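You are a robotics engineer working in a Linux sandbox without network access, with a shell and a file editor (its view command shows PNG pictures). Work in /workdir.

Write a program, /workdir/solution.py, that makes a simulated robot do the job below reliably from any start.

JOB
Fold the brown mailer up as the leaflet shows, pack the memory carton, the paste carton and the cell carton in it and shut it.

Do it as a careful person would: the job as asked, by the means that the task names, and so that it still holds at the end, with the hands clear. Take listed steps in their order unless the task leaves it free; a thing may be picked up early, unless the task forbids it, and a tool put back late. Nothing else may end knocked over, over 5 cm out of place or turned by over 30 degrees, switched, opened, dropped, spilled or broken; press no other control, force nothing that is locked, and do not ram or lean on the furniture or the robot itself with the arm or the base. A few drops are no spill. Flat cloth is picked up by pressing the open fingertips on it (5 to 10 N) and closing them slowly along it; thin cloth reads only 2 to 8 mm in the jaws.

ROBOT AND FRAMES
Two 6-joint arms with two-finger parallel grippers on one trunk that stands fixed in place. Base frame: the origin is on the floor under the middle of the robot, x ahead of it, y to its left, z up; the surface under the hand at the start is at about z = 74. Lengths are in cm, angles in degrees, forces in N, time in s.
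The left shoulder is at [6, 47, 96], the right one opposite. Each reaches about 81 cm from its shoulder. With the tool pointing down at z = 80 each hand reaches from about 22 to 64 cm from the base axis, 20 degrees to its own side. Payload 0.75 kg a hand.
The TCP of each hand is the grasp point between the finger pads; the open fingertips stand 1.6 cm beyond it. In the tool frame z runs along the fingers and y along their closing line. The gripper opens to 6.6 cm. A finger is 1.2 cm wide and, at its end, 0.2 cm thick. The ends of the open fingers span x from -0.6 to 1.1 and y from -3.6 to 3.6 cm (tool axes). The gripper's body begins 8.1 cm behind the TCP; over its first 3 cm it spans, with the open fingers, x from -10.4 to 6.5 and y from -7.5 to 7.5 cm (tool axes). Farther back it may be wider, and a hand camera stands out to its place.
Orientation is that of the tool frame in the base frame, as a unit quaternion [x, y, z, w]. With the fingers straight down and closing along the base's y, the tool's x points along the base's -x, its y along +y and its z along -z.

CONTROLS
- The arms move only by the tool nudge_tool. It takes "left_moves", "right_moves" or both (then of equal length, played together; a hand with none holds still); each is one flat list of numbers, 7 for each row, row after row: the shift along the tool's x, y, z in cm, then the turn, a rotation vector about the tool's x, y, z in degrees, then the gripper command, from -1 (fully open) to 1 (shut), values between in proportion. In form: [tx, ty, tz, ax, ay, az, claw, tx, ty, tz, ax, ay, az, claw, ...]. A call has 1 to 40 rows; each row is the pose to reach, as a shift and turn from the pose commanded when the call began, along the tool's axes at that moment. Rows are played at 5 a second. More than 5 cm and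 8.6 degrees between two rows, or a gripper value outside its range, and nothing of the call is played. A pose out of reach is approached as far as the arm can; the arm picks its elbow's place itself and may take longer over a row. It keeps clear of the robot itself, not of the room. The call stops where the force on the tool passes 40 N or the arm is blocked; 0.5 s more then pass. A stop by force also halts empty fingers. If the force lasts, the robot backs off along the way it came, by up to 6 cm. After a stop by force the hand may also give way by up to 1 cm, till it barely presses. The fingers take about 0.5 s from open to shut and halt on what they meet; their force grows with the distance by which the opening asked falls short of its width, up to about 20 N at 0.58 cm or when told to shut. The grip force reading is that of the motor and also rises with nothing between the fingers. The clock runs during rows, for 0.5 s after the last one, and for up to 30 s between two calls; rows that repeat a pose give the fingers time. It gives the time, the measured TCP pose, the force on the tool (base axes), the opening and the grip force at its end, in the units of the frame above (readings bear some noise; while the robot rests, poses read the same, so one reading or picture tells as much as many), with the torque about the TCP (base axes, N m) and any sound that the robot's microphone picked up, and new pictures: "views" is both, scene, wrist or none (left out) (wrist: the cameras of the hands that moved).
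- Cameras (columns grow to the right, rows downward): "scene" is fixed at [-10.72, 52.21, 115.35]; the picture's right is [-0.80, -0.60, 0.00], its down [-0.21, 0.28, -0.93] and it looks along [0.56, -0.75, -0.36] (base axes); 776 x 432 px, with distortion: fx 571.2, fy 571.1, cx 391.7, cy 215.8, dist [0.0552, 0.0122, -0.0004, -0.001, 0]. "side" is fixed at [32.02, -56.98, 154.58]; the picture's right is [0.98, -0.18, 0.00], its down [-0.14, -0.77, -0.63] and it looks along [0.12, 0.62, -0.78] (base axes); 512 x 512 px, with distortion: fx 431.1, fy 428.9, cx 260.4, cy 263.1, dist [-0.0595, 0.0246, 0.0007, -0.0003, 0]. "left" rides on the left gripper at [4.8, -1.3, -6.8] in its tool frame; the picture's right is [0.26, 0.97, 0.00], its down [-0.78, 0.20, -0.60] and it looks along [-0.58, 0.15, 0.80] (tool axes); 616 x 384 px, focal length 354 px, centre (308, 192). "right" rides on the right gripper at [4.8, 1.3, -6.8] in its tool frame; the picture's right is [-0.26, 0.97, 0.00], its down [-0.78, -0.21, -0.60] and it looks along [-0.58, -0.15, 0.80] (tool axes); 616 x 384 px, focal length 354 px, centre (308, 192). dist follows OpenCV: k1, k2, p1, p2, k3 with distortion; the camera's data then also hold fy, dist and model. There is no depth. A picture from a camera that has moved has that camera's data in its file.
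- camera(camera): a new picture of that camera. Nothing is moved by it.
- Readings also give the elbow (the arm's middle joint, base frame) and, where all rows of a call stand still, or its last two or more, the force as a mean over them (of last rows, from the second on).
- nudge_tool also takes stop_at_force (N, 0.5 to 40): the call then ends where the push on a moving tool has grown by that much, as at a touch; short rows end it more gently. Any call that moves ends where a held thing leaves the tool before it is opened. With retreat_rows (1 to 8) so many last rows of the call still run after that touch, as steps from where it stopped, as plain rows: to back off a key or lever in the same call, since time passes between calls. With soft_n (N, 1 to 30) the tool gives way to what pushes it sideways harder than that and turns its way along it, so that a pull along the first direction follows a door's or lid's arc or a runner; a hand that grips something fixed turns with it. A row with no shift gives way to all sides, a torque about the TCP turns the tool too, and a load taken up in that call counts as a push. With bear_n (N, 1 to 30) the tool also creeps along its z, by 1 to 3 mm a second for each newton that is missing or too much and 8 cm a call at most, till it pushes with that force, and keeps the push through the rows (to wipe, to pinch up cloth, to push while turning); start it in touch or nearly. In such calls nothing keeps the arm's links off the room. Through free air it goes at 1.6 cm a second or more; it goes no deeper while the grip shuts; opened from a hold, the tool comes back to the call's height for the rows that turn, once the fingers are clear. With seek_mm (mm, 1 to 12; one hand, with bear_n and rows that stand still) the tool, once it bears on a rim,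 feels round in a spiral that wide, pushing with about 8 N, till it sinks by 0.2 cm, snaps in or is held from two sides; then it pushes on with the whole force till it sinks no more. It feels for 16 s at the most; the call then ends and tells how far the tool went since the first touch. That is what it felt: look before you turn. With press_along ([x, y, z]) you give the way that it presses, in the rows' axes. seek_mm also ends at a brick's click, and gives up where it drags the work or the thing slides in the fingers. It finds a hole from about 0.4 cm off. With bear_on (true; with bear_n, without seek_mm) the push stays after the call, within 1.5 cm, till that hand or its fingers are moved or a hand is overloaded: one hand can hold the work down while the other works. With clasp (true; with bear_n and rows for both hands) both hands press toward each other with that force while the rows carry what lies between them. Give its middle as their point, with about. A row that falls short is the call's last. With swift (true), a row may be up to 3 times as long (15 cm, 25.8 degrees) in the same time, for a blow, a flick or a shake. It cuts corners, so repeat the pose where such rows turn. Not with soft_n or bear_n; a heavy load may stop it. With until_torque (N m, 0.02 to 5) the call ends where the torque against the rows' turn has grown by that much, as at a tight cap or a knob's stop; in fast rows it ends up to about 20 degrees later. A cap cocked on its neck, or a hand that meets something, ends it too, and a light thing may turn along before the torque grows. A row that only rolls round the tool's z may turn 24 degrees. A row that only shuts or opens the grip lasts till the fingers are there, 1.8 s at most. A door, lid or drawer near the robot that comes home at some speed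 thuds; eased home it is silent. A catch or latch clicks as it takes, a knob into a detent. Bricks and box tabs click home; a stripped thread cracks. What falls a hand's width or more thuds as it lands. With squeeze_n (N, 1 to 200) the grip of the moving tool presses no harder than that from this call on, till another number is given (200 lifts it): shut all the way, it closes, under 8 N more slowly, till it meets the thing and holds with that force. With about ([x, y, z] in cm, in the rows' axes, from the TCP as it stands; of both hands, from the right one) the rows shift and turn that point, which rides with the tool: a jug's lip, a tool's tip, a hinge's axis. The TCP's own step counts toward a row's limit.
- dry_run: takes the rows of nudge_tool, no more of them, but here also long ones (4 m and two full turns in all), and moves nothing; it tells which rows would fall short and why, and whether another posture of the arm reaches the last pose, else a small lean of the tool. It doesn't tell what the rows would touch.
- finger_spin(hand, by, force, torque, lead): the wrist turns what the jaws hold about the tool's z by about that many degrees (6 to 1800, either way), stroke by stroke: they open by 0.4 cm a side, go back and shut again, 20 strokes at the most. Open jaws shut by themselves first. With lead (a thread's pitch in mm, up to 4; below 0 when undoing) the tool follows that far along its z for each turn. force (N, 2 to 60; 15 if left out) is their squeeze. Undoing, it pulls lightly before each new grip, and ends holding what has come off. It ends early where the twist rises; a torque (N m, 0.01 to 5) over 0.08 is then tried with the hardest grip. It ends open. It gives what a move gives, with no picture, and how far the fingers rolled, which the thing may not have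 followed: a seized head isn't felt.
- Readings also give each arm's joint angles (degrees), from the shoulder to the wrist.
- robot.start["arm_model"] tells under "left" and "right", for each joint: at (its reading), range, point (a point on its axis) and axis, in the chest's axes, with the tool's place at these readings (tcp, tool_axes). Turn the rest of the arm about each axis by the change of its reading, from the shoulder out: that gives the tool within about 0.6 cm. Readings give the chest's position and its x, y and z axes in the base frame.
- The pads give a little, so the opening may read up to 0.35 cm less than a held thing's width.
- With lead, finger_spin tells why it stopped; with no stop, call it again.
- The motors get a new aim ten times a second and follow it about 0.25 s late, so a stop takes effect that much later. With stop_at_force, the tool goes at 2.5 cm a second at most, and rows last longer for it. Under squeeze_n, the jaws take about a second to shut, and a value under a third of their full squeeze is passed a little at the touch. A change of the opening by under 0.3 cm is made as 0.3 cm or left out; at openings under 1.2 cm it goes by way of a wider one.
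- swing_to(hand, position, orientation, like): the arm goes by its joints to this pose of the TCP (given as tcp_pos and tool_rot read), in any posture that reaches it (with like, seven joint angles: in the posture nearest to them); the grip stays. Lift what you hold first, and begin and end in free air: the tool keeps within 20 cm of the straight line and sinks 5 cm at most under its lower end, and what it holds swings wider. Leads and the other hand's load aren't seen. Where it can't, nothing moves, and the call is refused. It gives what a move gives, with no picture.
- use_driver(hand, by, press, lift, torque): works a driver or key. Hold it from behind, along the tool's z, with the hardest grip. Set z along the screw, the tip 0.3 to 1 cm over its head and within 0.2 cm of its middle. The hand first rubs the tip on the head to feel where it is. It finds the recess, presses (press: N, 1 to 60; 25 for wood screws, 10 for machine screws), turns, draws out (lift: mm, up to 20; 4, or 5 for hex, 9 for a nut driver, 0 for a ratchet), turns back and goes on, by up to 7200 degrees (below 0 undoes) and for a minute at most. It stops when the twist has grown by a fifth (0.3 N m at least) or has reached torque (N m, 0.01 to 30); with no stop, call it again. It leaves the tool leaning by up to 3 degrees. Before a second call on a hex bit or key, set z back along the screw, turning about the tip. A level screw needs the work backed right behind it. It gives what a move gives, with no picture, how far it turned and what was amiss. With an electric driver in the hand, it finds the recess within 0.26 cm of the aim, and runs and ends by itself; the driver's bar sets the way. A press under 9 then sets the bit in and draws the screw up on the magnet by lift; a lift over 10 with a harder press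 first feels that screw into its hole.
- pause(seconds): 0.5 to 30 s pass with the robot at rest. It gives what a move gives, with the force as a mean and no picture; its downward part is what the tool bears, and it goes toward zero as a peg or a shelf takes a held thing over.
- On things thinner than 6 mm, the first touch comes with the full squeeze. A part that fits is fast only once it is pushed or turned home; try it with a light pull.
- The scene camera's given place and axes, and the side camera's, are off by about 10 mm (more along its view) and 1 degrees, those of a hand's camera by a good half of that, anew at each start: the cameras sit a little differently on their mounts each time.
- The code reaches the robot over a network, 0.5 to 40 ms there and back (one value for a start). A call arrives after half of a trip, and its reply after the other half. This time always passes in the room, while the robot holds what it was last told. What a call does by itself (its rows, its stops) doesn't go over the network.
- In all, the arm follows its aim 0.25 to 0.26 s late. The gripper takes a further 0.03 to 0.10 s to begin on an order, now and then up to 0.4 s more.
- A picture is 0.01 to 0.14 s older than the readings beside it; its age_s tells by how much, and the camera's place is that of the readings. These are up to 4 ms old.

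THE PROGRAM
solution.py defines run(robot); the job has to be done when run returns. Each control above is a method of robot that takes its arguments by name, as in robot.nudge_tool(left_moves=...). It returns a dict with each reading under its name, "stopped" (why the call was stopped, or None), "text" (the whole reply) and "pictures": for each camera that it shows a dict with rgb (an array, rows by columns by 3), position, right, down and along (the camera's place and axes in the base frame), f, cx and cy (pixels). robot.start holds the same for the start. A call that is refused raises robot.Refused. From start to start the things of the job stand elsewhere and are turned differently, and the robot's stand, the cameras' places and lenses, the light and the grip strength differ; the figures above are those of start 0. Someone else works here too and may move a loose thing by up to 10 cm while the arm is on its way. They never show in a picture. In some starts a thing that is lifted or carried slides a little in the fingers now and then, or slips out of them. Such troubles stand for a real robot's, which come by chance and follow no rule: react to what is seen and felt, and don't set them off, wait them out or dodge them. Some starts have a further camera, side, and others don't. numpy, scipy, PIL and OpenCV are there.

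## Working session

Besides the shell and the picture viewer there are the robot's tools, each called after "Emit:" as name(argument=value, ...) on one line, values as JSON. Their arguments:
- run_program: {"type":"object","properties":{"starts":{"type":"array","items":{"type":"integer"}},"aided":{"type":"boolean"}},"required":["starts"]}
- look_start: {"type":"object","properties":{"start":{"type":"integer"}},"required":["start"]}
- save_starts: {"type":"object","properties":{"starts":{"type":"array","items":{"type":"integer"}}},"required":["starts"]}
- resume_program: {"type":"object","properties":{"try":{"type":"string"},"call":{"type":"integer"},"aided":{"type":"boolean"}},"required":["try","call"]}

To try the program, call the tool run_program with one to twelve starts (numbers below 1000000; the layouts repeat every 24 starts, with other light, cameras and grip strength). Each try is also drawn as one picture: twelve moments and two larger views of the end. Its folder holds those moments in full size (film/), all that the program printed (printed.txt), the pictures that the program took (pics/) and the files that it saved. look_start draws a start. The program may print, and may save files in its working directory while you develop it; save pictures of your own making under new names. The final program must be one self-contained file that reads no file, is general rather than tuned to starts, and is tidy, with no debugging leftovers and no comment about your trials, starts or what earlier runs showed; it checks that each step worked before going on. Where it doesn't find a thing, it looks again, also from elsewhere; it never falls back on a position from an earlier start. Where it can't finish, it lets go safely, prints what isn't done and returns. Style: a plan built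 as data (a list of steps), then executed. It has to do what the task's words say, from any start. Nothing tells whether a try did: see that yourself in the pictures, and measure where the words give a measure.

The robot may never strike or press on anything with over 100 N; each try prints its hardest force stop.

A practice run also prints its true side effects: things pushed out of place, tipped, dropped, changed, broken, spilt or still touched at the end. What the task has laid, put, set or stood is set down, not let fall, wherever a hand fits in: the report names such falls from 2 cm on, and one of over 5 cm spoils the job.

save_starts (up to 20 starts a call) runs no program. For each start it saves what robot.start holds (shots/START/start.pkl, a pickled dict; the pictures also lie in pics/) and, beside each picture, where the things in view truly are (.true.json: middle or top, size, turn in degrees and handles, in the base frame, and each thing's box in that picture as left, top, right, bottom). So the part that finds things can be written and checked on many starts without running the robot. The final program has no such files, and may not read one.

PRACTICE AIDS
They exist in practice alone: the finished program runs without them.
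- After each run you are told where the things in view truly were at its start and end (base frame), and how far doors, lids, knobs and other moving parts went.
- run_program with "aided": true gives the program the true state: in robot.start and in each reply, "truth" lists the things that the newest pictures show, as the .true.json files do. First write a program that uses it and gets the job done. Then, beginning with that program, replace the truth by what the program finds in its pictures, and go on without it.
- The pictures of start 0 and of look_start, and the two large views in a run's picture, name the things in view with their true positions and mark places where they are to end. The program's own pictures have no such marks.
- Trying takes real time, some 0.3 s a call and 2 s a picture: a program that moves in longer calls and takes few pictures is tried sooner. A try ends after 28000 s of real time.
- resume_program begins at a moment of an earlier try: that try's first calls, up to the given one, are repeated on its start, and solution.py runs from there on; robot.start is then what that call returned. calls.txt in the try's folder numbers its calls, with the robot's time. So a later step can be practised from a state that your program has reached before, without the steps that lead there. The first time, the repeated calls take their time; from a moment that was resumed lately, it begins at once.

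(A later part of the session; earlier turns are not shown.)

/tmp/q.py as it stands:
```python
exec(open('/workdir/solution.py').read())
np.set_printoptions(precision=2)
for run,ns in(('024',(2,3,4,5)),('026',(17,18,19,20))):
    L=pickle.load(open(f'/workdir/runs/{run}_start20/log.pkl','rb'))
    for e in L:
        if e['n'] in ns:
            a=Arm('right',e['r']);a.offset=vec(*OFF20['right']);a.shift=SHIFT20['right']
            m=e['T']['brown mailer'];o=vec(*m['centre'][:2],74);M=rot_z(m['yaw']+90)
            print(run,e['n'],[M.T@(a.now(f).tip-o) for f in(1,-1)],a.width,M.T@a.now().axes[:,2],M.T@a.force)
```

```bash
cd /workdir; cat src/core.py
```

```text
"""Folds the brown mailer, packs the three cartons in it and shuts it."""
from dataclasses import dataclass, field, replace
from itertools import product

import cv2
import numpy as np
from scipy.ndimage import map_coordinates
from scipy.optimize import least_squares
from scipy.spatial.transform import Rotation

# ---------------------------------------------------------------- geometry

TABLE = 74.0
SIDES = {"left": 1, "right": -1}
OTHER = {"left": "right", "right": "left"}


class Failed(Exception):
    """A step did not come out as it should."""


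class Stopped(Failed):
    """The robot ended a move early."""


def vec(*values):
    return np.array(values, float)


def unit(v):
    return np.asarray(v, float) / np.linalg.norm(v)


def sin(degrees):
    return np.sin(np.radians(degrees))


def cos(degrees):
    return np.cos(np.radians(degrees))


def wrap(degrees):
    return (degrees + 180) % 360 - 180


def rot_x(a):
    c, s = cos(a), sin(a)
    return np.array([[1, 0, 0], [0, c, -s], [0, s, c]])


def rot_y(a):
    c, s = cos(a), sin(a)
    return np.array([[c, 0, s], [0, 1, 0], [-s, 0, c]])


def rot_z(a):
    c, s = cos(a), sin(a)
    return np.array([[c, -s, 0], [s, c, 0], [0, 0, 1]])


def rot(vector):
    return Rotation.from_rotvec(vector, degrees=True).as_matrix()


def turn_between(a, b):
    """Rotation vector in degrees, in the axes of a, that leads from a to b."""
    return Rotation.from_matrix(a.T @ b).as_rotvec(degrees=True)


def heading(azimuth):
    return vec(cos(azimuth), sin(azimuth), 0)


def aim(azimuth, tilt, camera):
    """Tool axes: down with the hand camera toward the azimuth `camera`, then
    tilted so that the fingertips lead toward `azimuth`."""
    x = heading(camera)
    down = np.column_stack([x, np.cross([0, 0, -1], x), [0, 0, -1]])
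    return rot(heading(azimuth - 90) * tilt) @ down


# ---------------------------------------------------------------- the arms

UPPER_ARM = vec(5.955, 0, 30)
FOREARM = 30.0
WRIST_TO_TCP = 19.97
OPEN = 6.6
JOINT_LOW = vec(-170, -100, 16, -172, 6, -172)
JOINT_HIGH = vec(170, 68, 174, 172, 123, 172)
JOINT_ROOM = vec(20, 6, 14, 50, 14, 25)
JOINT_STIFFNESS = vec(43, 265, 227, 10, 37, 10.4)
LAG_FORWARD = vec(0.12, 0.45, 0.35, 0.0, 0.25, 0.3)
LAG_BACKWARD = vec(0.05, -0.8, -0.5, -0.4, -0.25, -0.2)

# Balls (x, y, z, radius) about the TCP that have to stay off the robot's base,
# the base's front edge (x, z), and the gripper's corners that may meet the table.
HAND_BALLS = np.array([[x, y * s, z, r] for s in (1, -1) for x, y, z, r in (
    (0, 0, 2.2, 2.4), (0, 3.6, -4.6, 3.9), (0, 5.2, -8.6, 3.6), (5.4, 1.4, -8, 1.5),
    (-10, 1, -11.1, 2.3), (-0.6, 0, -18.4, 4.8), (0, 0, -14, 4.2), (0.2, 3.5, -0.2, 2.1))])
BASE_EDGE = vec(16.7, 82.3)
HAND_CORNERS = np.array([[x, y * s, z] for s in (1, -1) for x, y, z in (
    (2, 7.5, -8.1), (-2, 7.5, -8.1), (6.3, 2.5, -7.5), (-11, 3, -11))])


def shoulder(side):
    return vec(6, 47 * SIDES[side], 96)


def forward(side, q, jacobian=False):
    """TCP position and tool axes for six joint angles."""
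    g, root = -SIDES[side], shoulder(side)
    waist = rot_z(g * q[0])
    upper = waist @ rot_y(q[1])
    lower = upper @ rot_y(q[2])
    rolled = lower @ rot_z(g * q[3])
    hand = rolled @ rot_y(q[4])
    elbow = root + upper @ UPPER_ARM
    wrist = elbow + lower[:, 2] * FOREARM
    tcp = wrist + hand[:, 2] * WRIST_TO_TCP
    if not jacobian:
        return tcp, hand @ rot_z(g * q[5])
    axes = np.array([g * waist[:, 2], waist[:, 1], upper[:, 1],
                     g * lower[:, 2], rolled[:, 1], g * hand[:, 2]])
    return axes, np.array([root, root, elbow, wrist, wrist, wrist])


def inverse(side, tcp, axes):
    """Joint angles, elbow up, for a tool pose; None beyond the arm's length."""
    g, length = -SIDES[side], np.linalg.norm(UPPER_ARM)
    wrist = tcp - axes[:, 2] * WRIST_TO_TCP - shoulder(side)
    bend = (wrist @ wrist - length ** 2 - FOREARM ** 2) / (2 * FOREARM * length)
    if abs(bend) > 1:
        return None
    bend = np.degrees(np.arccos(bend))
    crank = np.degrees(np.arctan2(UPPER_ARM[0], UPPER_ARM[2]))
    waist = np.degrees(np.arctan2(wrist[1], wrist[0]))
    lift = np.degrees(np.arctan2(np.hypot(*wrist[:2]), wrist[2])
                      - np.arctan2(FOREARM * sin(bend), length + FOREARM * cos(bend))) - crank
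    w = (rot_z(waist) @ rot_y(lift + bend + crank)).T @ axes
    hand = np.degrees([g * np.arctan2(w[1, 2], w[0, 2]), np.arccos(np.clip(w[2, 2], -1, 1)),
                       g * np.arctan2(w[2, 1], -w[2, 0])])
    return np.r_[g * waist, lift, bend + crank, hand]


@dataclass
class Hand:
    """Where a hand is to be. `tip` is the point between the fingertips, or,
    with `finger` = +-1, the inner edge of the fingertip on that side of the
    tool's y. `push` is the force to put on what the tip touches."""
    tip: np.ndarray
    axes: np.ndarray
    width: float = 0.0
    finger: int = 0
    push: np.ndarray = field(default_factory=lambda: np.zeros(3))
    shut: bool = False

    @property
    def lever(self):
        return self.axes @ vec(0.31, self.finger * self.width / 2, 1.6)

    @property
    def tcp(self):
        return self.tip - self.lever

    @property
    def claw(self):
        return 1.0 if self.shut else float(np.clip(1 - 2 * self.width / OPEN, -1, 1))

    def by_finger(self, finger):
        other = replace(self, finger=finger)
        return replace(other, tip=self.tcp + other.lever)

    def moved(self, shift, **changes):
        return replace(self, tip=self.tip + shift, **changes)

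    def raised(self, height, **changes):
        return self.moved(vec(0, 0, height), push=np.zeros(3), **changes)

    def backed(self, distance, **changes):
        return self.moved(-self.axes[:, 2] * distance, push=np.zeros(3), **changes)

    def toward(self, end, part):
        """The pose that lies this part of the way to `end`."""
        start = self.by_finger(end.finger)
        return replace(end, tip=start.tip + (end.tip - start.tip) * part,
                       axes=start.axes @ rot(turn_between(start.axes, end.axes) * part),
                       width=start.width + (end.width - start.width) * part,
                       push=start.push + (end.push - start.push) * part)


class Arm:
    """One arm: how its readings differ from the truth, and what it was last told."""

    def __init__(self, side, reading):
        self.side = side
        self.offset = np.zeros(6)
        self.shift = np.zeros(3)
        self.mount = np.zeros(6)
        self.drift = np.zeros(6)
        self.take(reading)
        self.restart()

    def take(self, reading):
        self.read = (vec(*reading[self.side + "_tcp_pos"]),
                     Rotation.from_quat(reading[self.side + "_tool_rot"]).as_matrix())
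        self.width = reading[self.side + "_grip_width"]
        self.force = vec(*reading[self.side + "_wrist_force"])

    def restart(self):
        """After a stop the robot's command is the pose that it measures."""
        self.command = self.read
        self.goal = self.now()

    def true_pose(self, read):
        tcp, axes = forward(self.side, inverse(self.side, *read) + self.offset)
        return tcp + self.shift, axes

    def now(self, finger=0):
        tcp, axes = self.true_pose(self.read)
        hand = Hand(tcp, axes, self.width, finger)
        return hand.moved(hand.lever)

    def joints(self, hand):
        """True joint angles for a pose, or None where the arm can't take it."""
        q = inverse(self.side, hand.tcp - self.shift, hand.axes)
        if q is None or (q - self.offset < JOINT_LOW).any() or (q - self.offset > JOINT_HIGH).any():
            return None
        return q

    def ease(self, hands):
        """How well the arm can follow these poses: below 0 not at all, 1 with room to spare."""
        worst, last = 1.0, None
        for hand in hands:
            q = inverse(self.side, hand.tcp - self.shift, hand.axes)
            if q is None:
                return -9.0
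            q, tcp = q - self.offset, hand.tcp
            gap = (tcp + HAND_BALLS[:, :3] @ hand.axes.T)[:, ::2] - BASE_EDGE
            base = np.linalg.norm(np.maximum(gap, 0), axis=1) + np.minimum(gap.max(1), 0)
            table = tcp[2] + (HAND_CORNERS @ hand.axes[2]).min() - TABLE
            worst = min(worst, *(np.minimum(q - JOINT_LOW, JOINT_HIGH - q) / JOINT_ROOM),
                        ((base - HAND_BALLS[:, 3]).min() - 0.5) / 2, (table - 0.5) / 1.5)
            if last is not None and np.abs(q - last).max() > 150:
                return -9.0
            last = q
        return worst

    def give(self, q, hand):
        """How far the soft joints must be led on to exert the hand's push."""
        axes, points = forward(self.side, q, jacobian=True)
        torque = (np.cross(hand.tip - points, hand.push) * axes).sum(1) / 100
        return np.degrees(torque / JOINT_STIFFNESS)

    def commands(self, hands):
        """Poses to ask for so that the arm truly passes through these."""
        last = inverse(self.side, self.goal.tcp - self.shift, self.goal.axes)
        last = last + self.give(last, self.goal)
        poses, drift = [], self.drift
        for hand in hands:
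            q = self.joints(hand)
            if q is None:
                raise Failed(f"the {self.side} arm can't reach {hand.tip.round(1)}")
            q = q + self.give(q, hand)
            drift = np.clip(drift + wrap(q - last) / 0.1, -1, 1)
            lag = (LAG_FORWARD + LAG_BACKWARD + drift * (LAG_FORWARD - LAG_BACKWARD)) / 2
            poses.append(forward(self.side, q - self.offset + lag))
            last = q
        self.drift = drift
        return poses


class Body:
    """Both arms, moved by true fingertip poses in the base frame."""

    def __init__(self, robot):
        self.robot = robot
        self.reply = robot.start
        self.arms = {side: Arm(side, robot.start) for side in SIDES}
        self.clicks = 0

    def __getitem__(self, side):
        return self.arms[side]

    def note(self, reply):
        self.reply = reply
        for arm in self.arms.values():
            arm.take(reply)
        self.clicks += "click" in reply["text"]

    def choose(self, side, poses, *choices):
        """The first values among the choices with which `poses` comes easily to the arm."""
        best = (-np.inf, None)
        for ranks in product(*(range(len(values)) for values in choices)):
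            values = [options[rank] for options, rank in zip(choices, ranks)]
            if 1 - 0.04 * sum(ranks) > best[0]:
                ease = self[side].ease(poses(*values))
                if ease > 0 and ease - 0.04 * sum(ranks) > best[0]:
                    best = (ease - 0.04 * sum(ranks), values)
        if best[1] is None:
            raise Failed(f"the {side} arm can't reach {poses(*values)[0].tip.round(1)}")
        return best[1]

    def move(self, step=3.0, turn=7.0, dwell=0, squeeze=None, swift=False, **ways):
        """Leads each hand named through its list of poses, in step with the other."""
        ways = {side: way if isinstance(way, list) else [way] for side, way in ways.items()}
        rows = {side: [self[side].goal] for side in ways}
        for k in range(max(map(len, ways.values()))):
            legs = {side: (rows[side][-1], way[min(k, len(way) - 1)]) for side, way in ways.items()}
            count = max(max(np.linalg.norm(b.tip - a.by_finger(b.finger).tip) / step,
                            np.linalg.norm(turn_between(a.axes, b.axes)) / turn,
                            np.linalg.norm(b.push - a.push) / 5, 1) for a, b in legs.values())
            count = int(np.ceil(count - 1e-6))
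            for side, (a, b) in legs.items():
                rows[side] += [a.toward(b, (i + 1) / count) for i in range(count)]
        self.play({side: way[1:] + way[-1:] * dwell for side, way in rows.items()}, squeeze, swift)

    def play(self, rows, squeeze=None, swift=False):
        """Sends rows of hand poses, split where the robot would find them too long."""
        poses = {side: [self[side].command] + self[side].commands(way) for side, way in rows.items()}
        plan = []
        for k in range(len(next(iter(rows.values())))):
            legs = {side: (*p[k], p[k + 1][0] - p[k][0], turn_between(p[k][1], p[k + 1][1]))
                    for side, p in poses.items()}
            count = 1 + int(max(max(np.linalg.norm(shift) / 4.9, np.linalg.norm(turn) / 8.5)
                                for _, _, shift, turn in legs.values()) / (3 if swift else 1))
            for part in np.arange(1, count + 1) / count:
                plan.append({side: (tcp + shift * part, axes @ rot(turn * part), rows[side][k])
                             for side, (tcp, axes, shift, turn) in legs.items()})
        options = {name: value for name, value in (("squeeze_n", squeeze), ("swift", swift)) if value}
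        for first in range(0, len(plan), 40):
            self.send(plan[first:first + 40], options)

    def send(self, plan, options):
        call = dict(options)
        for side in plan[0]:
            origin, frame = self[side].command
            call[side + "_moves"] = [
                float(value) for tcp, axes, hand in (row[side] for row in plan)
                for value in (*frame.T @ (tcp - origin), *turn_between(frame, axes), hand.claw)]
        self.note(self.robot.nudge_tool(**call))
        text = self.reply["text"]
        why = self.reply["stopped"] or next(
            (words for words in ("out of reach", "meet the robot") if words in text), None)
        for side, (tcp, axes, hand) in plan[-1].items():
            if why:
                self[side].restart()
            else:
                self[side].command, self[side].goal = (tcp, axes), hand
        if why:
            raise Stopped(str(why))

    def swing(self, **goals):
        """Goes through free air: the tips on straight lines, the wrists by their joints."""
        ends = {}
        for side, goal in goals.items():
            arm = self[side]
            start, q = arm.goal.by_finger(goal.finger), arm.joints(goal)
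            if q is None:
                raise Failed(f"the {side} arm can't reach {goal.tip.round(1)}")
            ends[side] = (start, inverse(side, start.tcp - arm.shift, start.axes), q)
        count = 1 + int(max(max(np.abs(b - a).max() / 7, np.linalg.norm(goals[side].tip - start.tip) / 4)
                            for side, (start, a, b) in ends.items()))
        rows = {side: [] for side in goals}
        for side, (start, a, b) in ends.items():
            for part in np.arange(1, count + 1) / count:
                tcp, axes = forward(side, a + (b - a) * part)
                hand = replace(goals[side], tip=tcp + self[side].shift, axes=axes)
                hand = hand.moved(hand.lever)
                line = start.toward(goals[side], part).tip
                rows[side].append(hand.raised(max(line[2] - hand.tip[2], 0)))
        self.play(rows)
```

```bash
cd /workdir; cat dev/h.py; cat dev/ops.py; cat dev/x.sh; cat dev/fake2.py; cat dev/q.py
```

```text
# ---- dev harness
import pickle,sys,os
np.set_printoptions(precision=1,suppress=True,linewidth=200)
OFF20=dict(right=[-0.06,0.44,-0.73,-0.64,3.42,1.66],left=[-0.46,-0.27,0.13,2.31,1.77,3.69])
SHIFT20=dict(right=vec(.58,.27,0),left=vec(.99,.28,0))
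LOG=[]
class DevBody(Body):
    def __init__(s,robot,cal20=True):
        s.T={};s.n=0
        Body.__init__(s,robot)
        if cal20:
            for h,a in s.arms.items(): a.offset=vec(*OFF20[h]);a.shift=SHIFT20[h];a.restart()
        s.note(robot.start);s.mark()
    def note(s,r):
        Body.note(s,r);s.truth(r)
    def truth(s,r):
        for t in r.get('truth',[]): s.T[t['name'].replace('brown mailer ','')]=t
    def mark(s):
        LOG.append(dict(n=s.n,t=s.reply['time_s'],T=dict(s.T),r={k:v for k,v in s.reply.items() if k not in('pictures','truth')},
            arms={h:dict(command=a.command,goal=dict(a.goal.__dict__),drift=a.drift) for h,a in s.arms.items()}))
    def send(s,plan,sq):
        s.n+=1
        try: Body.send(s,plan,sq)
        finally: s.mark()
    def resume(s,run):
        L=pickle.load(open(f'/workdir/runs/{run}/log.pkl','rb'));t=s.reply['time_s']
        e=min(L[::-1],key=lambda e:abs(e['t']-t));T=dict(s.T);s.T=dict(e['T']);s.T.update(T);s.n=e['n']
        for h,a in s.arms.items(): d=e['arms'][h];a.command=d['command'];a.goal=Hand(**d['goal']);a.drift=d['drift']
        LOG[:]=[f for f in L if f['n']<=e['n']]
    def cam(s,c):
        r=s.robot.camera(camera=c);s.n+=1;s.truth(r);s.reply['time_s']=r.get('time_s',s.reply['time_s']);s.mark();return r
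    def wait(s,t):
        s.note(s.robot.pause(seconds=t));s.n+=1;s.mark()
    def assume(s,x,y,th):
        if type(s.robot).__name__=='Fake': s.T['brown mailer'].update(centre=[x,y,74.15],yaw=th-90)
    def pose(s):
        m=s.T['brown mailer'];return vec(*m['centre'][:2],74.),m['yaw']+90
    def say(s,label='',*hs):
        m=s.T['brown mailer'];o,th=s.pose();M=rot_z(th)
        sh=lambda n:''.join(w[0] for w in n.split()).upper().replace('LW','Lw') if 0 else ''.join(w[0] for w in n.split()).upper()
        out=f"#{s.n} {label} M{m['centre'][0]},{m['centre'][1]},{m['centre'][2]-74.15:.1f},{th:.0f},t{m['tilt']} "+' '.join(f"{sh(n)}={t['now']:.0f}" for n,t in sorted(s.T.items()) if abs(t.get('now',0))>1.9)
        for h in hs:
            a=s[h];out+=f" |{h[0]} {M.T@(a.goal.tip-o)} e{M.T@(a.now(a.goal.finger).tip-a.goal.tip)} w{a.width:.1f}"
        print(out,*[l for l in s.reply['text'].split('\n') if 'sound' in l or 'hear' in l or 'click' in l])
class Fr:
    "mailer frame, mirrored for side -1"
    def __init__(f,o,th,s=1): f.o=o;f.M=rot_z(th)@np.diag([1,s,1]);f.s=s
    def __call__(f,p,axes,width=0.,finger=0,push=(0,0,0),shut=False):
        return Hand(f.o+f.M@vec(*p),f.M@axes@np.diag([1,f.s,1]),width,finger*f.s,f.M@vec(*push),shut)
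def run(robot):
    b=DevBody(robot)
    try: job(b)
    except Failed as e: print('FAILED',e);b.say('fail','left','right')
    finally: pickle.dump(LOG,open('log.pkl','wb'))

def sub(F,p,ang=0,m=1):
    "local frame at p, turned by ang, x mirrored if m<0"
    G=Fr(F.o,0);G.o=F.o+F.M@vec(*p);G.M=F.M@rot_z(ang)@np.diag([m,1,1]);G.s=F.s*m;return G
def here(b,s=1): return Fr(*b.pose(),s)
def scoop(b,h,G,L,top=44,approach=True,m=.6):
    "G: origin at hinge, +Y outward"
    y=min(L+m-6.6,-.1)
    S=lambda a,w,z=0,F=0,shut=False:G((0,y,.3+z),aim(90,a,180),w,-1,(0,0,-F),shut)
    if approach: b.swing(**{h:S(-3,6.6,6)})
    b.move(**{h:S(-3,6.6,1.5)});b.move(step=.3,dwell=2,**{h:[S(-3,6.6,.6),S(-3,6.6,F=8)]})
    b.move(dwell=6,squeeze=5,**{h:S(-3,L-y,F=8,shut=True)});w0=b[h].width
    try: b.move(turn=7.5,**{h:S(top,L-y,F=8,shut=True)})
    except Stopped as e: print(e)
    b.say(f'scoop w0={w0}',h)
    g=b[h].goal.by_finger(-G.s);g=replace(g,width=6.6,shut=False)
    b.move(squeeze=200,**{h:[g.raised(1),g.raised(1),g.raised(4)]});b.say('rest')
def pinch(b,h,G,L,a0,t=20):
    E=lambda a:vec(0,L*cos(a),.15+L*sin(a));R=aim(-90,t,180);d=(E(a0)[2]-.25)/cos(t);d=min(d,2.)
    P=lambda a,w,shut=False,out=0,up=0:G(E(a)+R[:,2]*d+vec(0,out,up),R,w,1,shut=shut)
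    wa=lambda a:d*np.tan(np.radians(max(90-t-a,0)))+.3;w0=min(wa(a0)+2.6,6.6)
    b.move(dwell=1,**{h:P(a0,w0,out=2.2,up=3)});b.move(step=.7,**{h:[P(a0,w0,out=1.5,up=.6),P(a0,w0,out=1.3)]})
    b.move(dwell=4,squeeze=12,**{h:P(a0,wa(a0),True)});b.say('pinch',h)
    b.move(step=.8,**{h:[P(a,wa(a),True) for a in (20,25,30,35,40,50,60,70) if a>a0]})
    g=G((0,0,.15+L-d),aim(0,0,180),.3,shut=True);b.move(squeeze=200,dwell=1,**{h:g});b.say('up',h);return d
def hold(b,h,G,p,R,F=9):
    b.move(**{h:G((p[0],p[1],2.),R)});b.move(step=.4,dwell=1,**{h:[G((p[0],p[1],.8),R),G((p[0],p[1],.35),R,push=(0,0,-F))]})
def unhold(b,h,up=3): b.move(**{h:[b[h].goal.raised(.7),b[h].goal.raised(up)]})
def steer(b,target,F=9,span=11,centre=(1.5,0)):
    o,th=b.pose();o2,th2=vec(*target[:2],74),target[2];dth=wrap(th2-th);c=vec(*centre,0)
    pts={h:c+rot_z(-th-dth/2)@vec(0,SIDES[h]*span,0) for h in SIDES}
    def at(h,u): return o+(o2-o)*u+rot_z(th+dth*u)@pts[h]+vec(0,0,.35)
    R={h:aim(-SIDES[h]*70,25,180) for h in SIDES}
    H=lambda h,u,z=0,f=0,d=0:Hand(at(h,u)+vec(0,0,z),R[h],push=vec(0,0,-f)+d*unit(at(h,u+.01)-at(h,u)))
    b.swing(**{h:H(h,0,6) for h in SIDES});b.move(**{h:H(h,0,1.5) for h in SIDES})
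    b.move(step=.4,dwell=1,**{h:[H(h,0,.5),H(h,0,0,F)] for h in SIDES})
    b.move(step=1.,dwell=1,**{h:[H(h,u,0,F,F*.5) for u in np.linspace(0,1,6)] for h in SIDES})
    b.assume(*target);b.say('steer','left','right')
    b.move(**{h:[H(h,1,0,F),H(h,1,.7),H(h,1,6)] for h in SIDES});b.say('up')
def turned(g,p,v):
    R=rot(v);return replace(g,tip=p+R@(g.tip-p),axes=R@g.axes)
def take(b,h,G,L,a0,t=40,w=2.4):
    "pinch a flap standing at a0; ends with the flap at 90-t"
    E=lambda a:vec(0,L*cos(a),.15+L*sin(a));R=aim(-90,t,180);d=min((E(a0)[2]-.2)/cos(t),2.)
    P=lambda a,w,shut=False,out=0,up=0:G(E(a)+R[:,2]*d+vec(0,out,up),R,w,1,shut=shut)
    wa=lambda a:d*np.tan(np.radians(max(90-t-a,0)))+.3;w0=min(wa(a0)+w,6.6)
    b.move(dwell=1,**{h:P(a0,w0,out=2.2,up=3)});b.move(step=.7,**{h:[P(a0,w0,out=2.2,up=.3),P(a0,w0,out=1.5),P(a0,w0)]})
    b.move(step=.8,**{h:[P(a,w0) for a in (20,25,30,35,40,50,60,70) if a0<a<=90-t-15]});b.say('under',h)
    a=90-t;g=G((0,(L-d-.5)*cos(a),.15+(L-d-.5)*sin(a)),R,.3,shut=True)
    b.move(step=.8,**{h:replace(g,width=2,shut=False)});b.move(squeeze=200,dwell=3,**{h:g});b.say('pinch',h)
def ride(g,F,G):
    "pose g carried along from frame F to G"
    R=G.M@F.M.T;return replace(g,tip=G.o+R@(g.tip-F.o),axes=R@g.axes)
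def at(x,y,th,s=1): return Fr(vec(x,y,74),th,s)
def blend(a,c,u,s=1): return at(*(vec(*a)*(1-u)+vec(*c)*u),s)
def pose3(b): o,th=b.pose();return (o[0],o[1],th)
def forkpose(F,a,r,y,w,t=60,z=0,az=-90,cam=0): return F((5.15+r*cos(a),y,.15+r*sin(a)+z),aim(az,t,cam+az+90)@rot_z(a),w)
def look(b,label,*cams):
    for c in cams: b.cam(c)
    b.say(label,'left','right')
def facing(z,n):
    "tool axes with z along z and y as near to n as may be"
    y=unit(n-z*(n@z));return np.column_stack([np.cross(y,z),y,z])
def padpose(F,a,r,y,w,t=65,z=0,az=-90,lid=0,off=0,f=0):
    c=a+lid;n=vec(-sin(c),0,cos(c));return F(vec(5.15+6.3*cos(a)+(r-6.3)*cos(c),y,.15+6.3*sin(a)+(r-6.3)*sin(c)+z)-(.15+off)*n,facing(aim(az,t,0)[:,2],n),w,-1,n*f)
def backwall(b,p1,p2,r=18.,y=3.5):
    F=at(*p1);FR=at(*p1,-1);g=b['right'].goal;tip=lambda h:turned(h.raised(.5),F.o+F.M@vec(-11,0,0),F.M@vec(0,-10,0))
    b.swing(left=padpose(F,0,r,11.5,5,az=-75).raised(9));b.move(right=tip(g),left=tip(padpose(F,0,r,11.5,5,z=-2,az=-75)))
    b.move(step=2,left=[tip(padpose(F,0,r,y,5,z=-2,az=-75))]);b.say('fork','left')
    b.move(step=1,left=padpose(F,11,r,y,5,az=-75),right=g.raised(-.3));o=replace(g,width=2.5,shut=False)
    b.move(right=[o,o,o.backed(3),o.backed(3).raised(3)]);b.say('let go','left');FR=here(b,-1)
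    R=aim(-90,40,180);b.move(right=FR((0,14.2,6),R));hold(b,'right',FR,(0,14.2),R,16);look(b,'hold','right')
    F=here(b);FR=here(b,-1)
    P=lambda a,f=1.3:padpose(F,a,r+1.2*a/140,y,5,az=np.interp(a,[10,70],[-75,-90]),f=f)
    for A in(range(20,61,10),range(70,111,10)): b.move(left=[P(a) for a in A]);look(b,str(A[-1]),'right')
    b.move(left=[P(a,(a-60)/40) for a in (100,90,80,70,60)]);look(b,'back','right')
    drag(b,p2)
def drag(b,p2):
    p1=pose3(b);F=at(*p1);U=np.linspace(0,1,6);d=unit(vec(*p2)-vec(*p1))*vec(7,7,0);g=b['right'].goal;l=b['left'].goal
    b.move(step=1.2,left=[ride(l,F,blend(p1,p2,u)) for u in U]+[ride(l,F,at(*p2))],right=[replace(ride(g,F,blend(p1,p2,u)),push=g.push+d) for u in U]+[replace(ride(g,F,at(*p2)),push=g.push)]);b.assume(*p2);look(b,'dragged','right')
def backwall2(b,r=18.,y=3.5):
    F=here(b);P=lambda a,f=1.3:padpose(F,a,r+1.2*a/140,y,5,65,az=np.interp(a,[70,110,150],[-70,-90,-110]),f=f)
    for A in(range(70,131,10),(140,149)): b.move(left=[P(a) for a in A]);look(b,str(A[-1]),'left','right')
    b.move(left=[P(a,(a-85)/60) for a in range(140,79,-10)]+[P(75,0)]);look(b,'75','right','scene')
def frontwall(b,y=6.5):
    F=here(b);g=b['right'].goal;b.move(right=[g.raised(.7),g.raised(1).backed(4),g.raised(9).backed(4)])
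    l=b['left'].goal;l=replace(l,width=.3).by_finger(0);b.move(dwell=2,squeeze=10,left=replace(l,shut=True));l=b['left'].goal
    R=aim(5,42,-85);S=lambda a,r=4.7,f=0,x=0,z=0:F((-5.15-r*cos(a)-x,y,.25+r*sin(a)+z),R,3.5,1,f*vec(sin(a),0,cos(a)))
    b.swing(right=S(0,x=3,z=7));b.move(left=turned(l,F.o+F.M@vec(5.15,0,0),F.M@vec(0,20,0)),right=S(0,x=3,z=.7));look(b,'tipped','right','scene')
    b.move(step=1,right=S(0,4.2));b.move(left=turned(l,F.o+F.M@vec(5.15,0,0),F.M@vec(0,6,0)));o=replace(b['left'].goal,shut=False,width=4)
    b.move(squeeze=200,left=[o,o,o.backed(9)]);look(b,'left off','right');F=here(b)
    RL=aim(-90,40,180);b.swing(left=F((-1,14.2,6),RL));hold(b,'left',F,(-1,14.2),RL,16);look(b,'hold','left');F=here(b)
    for A in((20,35,50,65),(80,95,110,125),(135,145),(155,)): b.move(right=[S(a,f=5) for a in A]);look(b,str(A[-1]),'left')
    b.move(right=[S(a,f=(a-75)/15) for a in (140,125,110,95,80)]+[S(70,x=1)]);look(b,'rest','left','scene')
    b.move(right=[S(a,f=(a-70)/15) for a in (80,95,110,125,140,155)]+[S(165,f=12),S(175,f=14)],dwell=2);look(b,'hard','left');b.wait(15);look(b,'hard2','left')
    b.move(right=[S(a,f=(a-75)/15) for a in (165,155,140,125,110,95,80)]+[S(70,x=1)]);look(b,'rest2','left','scene');b.wait(20);look(b,'rest3','left','right')
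#!/bin/bash
# x.sh job.py : builds a dev solution.py
cd /workdir; cat src/core.py dev/h.py dev/ops.py "$1" > solution.py
import sys,pickle,json,glob,os,numpy as np
from scipy.spatial.transform import Rotation as Rot
G={};exec(open('/workdir/solution.py').read(),G)
class Fake:
    class Refused(Exception): pass
    def __init__(s,n,run=None,call=None):
        s.start=pickle.load(open(f'/workdir/shots/{n}/start.pkl','rb'));T={}
        for f in glob.glob(f'/workdir/shots/{n}/pics/*.true.json'):
            for t in json.load(open(f))['things']: T[t['name']]=t
        s.start['truth']=list(T.values())
        s.c={h:(np.array(s.start[h+'_tcp_pos']),Rot.from_quat(s.start[h+'_tool_rot']).as_matrix()) for h in('left','right')}
        if run:
            L=pickle.load(open(glob.glob(f'/workdir/runs/{run}*/log.pkl')[0],'rb'));e=[e for e in L if e['n']==call][-1]
            s.start.update(e['r']);s.start['truth']=list(e['T'].values());s.c={h:e['arms'][h]['command'] for h in s.c}
        s.d=dict(s.start);s.q={h:G['inverse'](h,*s.c[h]) for h in s.c}
    def nudge_tool(s,**k):
        for h in s.c:
            if h+'_moves' not in k: continue
            r=np.array(k[h+'_moves']).reshape(-1,7);p0,R0=s.c[h];assert len(r)<=40;w_=set()
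            for w in r:
                p=p0+R0@w[:3];R=R0@Rot.from_rotvec(w[3:6],degrees=True).as_matrix();q=G['inverse'](h,p,R)
                if (abs(q[4])<8 or np.abs(q-s.q[h]).max()>30) and 'q' not in w_: print('FAKE WARN',h,p,q);w_.add('q')
                s.q[h]=q
            s.c[h]=(p,R);s.d[h+'_tcp_pos']=list(p);s.d[h+'_tool_rot']=list(Rot.from_matrix(R).as_quat());s.d[h+'_grip_width']=max(3.3*(1-w[6]),5.9 if 'squeeze_n' in k else 0)
        return dict(s.d,text='',stopped=None)
    def camera(s,**k): return dict(s.d)
    def pause(s,**k): return dict(s.d)
os.chdir('/tmp');a=sys.argv
G['run'](Fake(int(a[1]),*((a[2],int(a[3])) if len(a)>2 else ())))
exec(open('/workdir/src/core.py').read());exec(open('/workdir/dev/h.py').read());exec(open('/workdir/dev/ops.py').read())
def Q(h,hand):
    q=inverse(h,hand.tcp,hand.axes);return None if q is None else q.round().astype(int)
```

View /workdir/start0/pics/000_scene.png

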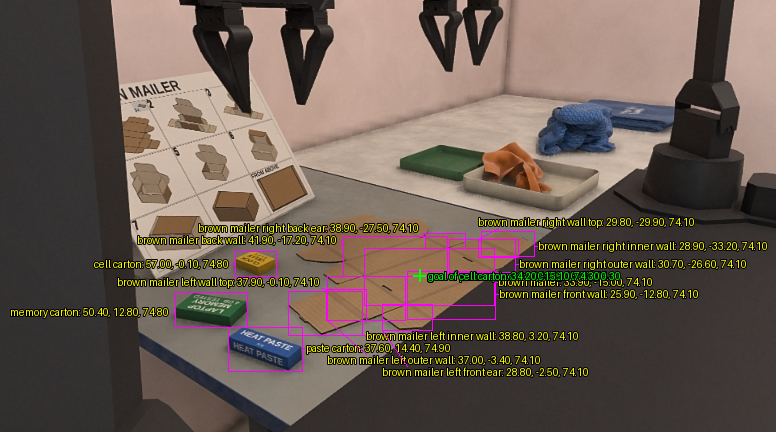

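```bash
cd /workdir; ls runs | tail -8; ls runs/041_start20 runs/041_start20/pics | head -80; cat runs/041_start20/printed.txt; ls pics start0/pics; ls /tmp/*.py /tmp/*.png
```

```text
035_start20
036_start20
037_start20
038_start20
039_start20
040_start20
041_start20
042_start20
runs/041_start20:
calls.txt
film
film.png
log.pkl
pics
printed.txt
solution.py

runs/041_start20/pics:
042_right.json
042_right.png
045_right.json
045_right.png
048_left.json
048_left.png
049_right.json
049_right.png
051_left.json
051_left.png
052_right.json
052_right.png
055_right.json
055_right.png
056_scene.json
056_scene.png
#34 dragged M45.2,-8.3,0.0,15,t0 BW=58 L=3 RIW=18 |l [16.   2.7 16.1] e[-0.1 -0.1 -0.2] w5.0 |r [  0.1 -13.5   0.3] e[-0.  -0.6 -0.1] w0.0
#37 130 M45.1,-8.3,0.0,15,t0 BW=58 L=7 RIW=18 |l [-6.9  3.5 14.9] e[-0.4  0.  -0.4] w5.0 |r [  0.2 -13.5   0.3] e[-0.1 -0.6 -0.1] w0.0
#40 149 M45.1,-8.3,0.0,15,t0 BW=58 L=18 RBE=-3 RIW=18 |l [-11.2   3.5  10.2] e[-0.   0.1 -0.2] w5.0 |r [  0.2 -13.5   0.3] e[-0.1 -0.6 -0.1] w0.0
#43 75 M45.1,-8.3,-0.1,15,t0 BW=74 L=6 RIW=18 |l [10.2  3.5 18.1] e[ 0.1 -0.  -0.2] w5.0 |r [  0.2 -13.5   0.3] e[-0.1 -0.7 -0.1] w0.0
FAILED out of reach
#47 fail M48.0,-12.4,0.3,34,t4 BW=59 L=6 RIW=18 TF=7 |l [14.3  3.7 16.5] e[0. 0. 0.] w0.3 |r [-8.8 15.1  5.9] e[0. 0. 0.] w3.5
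pics:

start0/pics:
000_left.json
000_left.png
000_right.json
000_right.png
000_scene.json
000_scene.png
000_side.json
000_side.png
/tmp/a.py
/tmp/b.py
/tmp/c.py
/tmp/c2.py
/tmp/g.py
/tmp/gr.py
/tmp/gr2.py
/tmp/id.py
/tmp/j.py
/tmp/m.png
/tmp/m_left.png
/tmp/m_right.png
/tmp/m_scene.png
/tmp/m_side.png
/tmp/q.py
/tmp/r.py
/tmp/run.py
/tmp/s6.png
```

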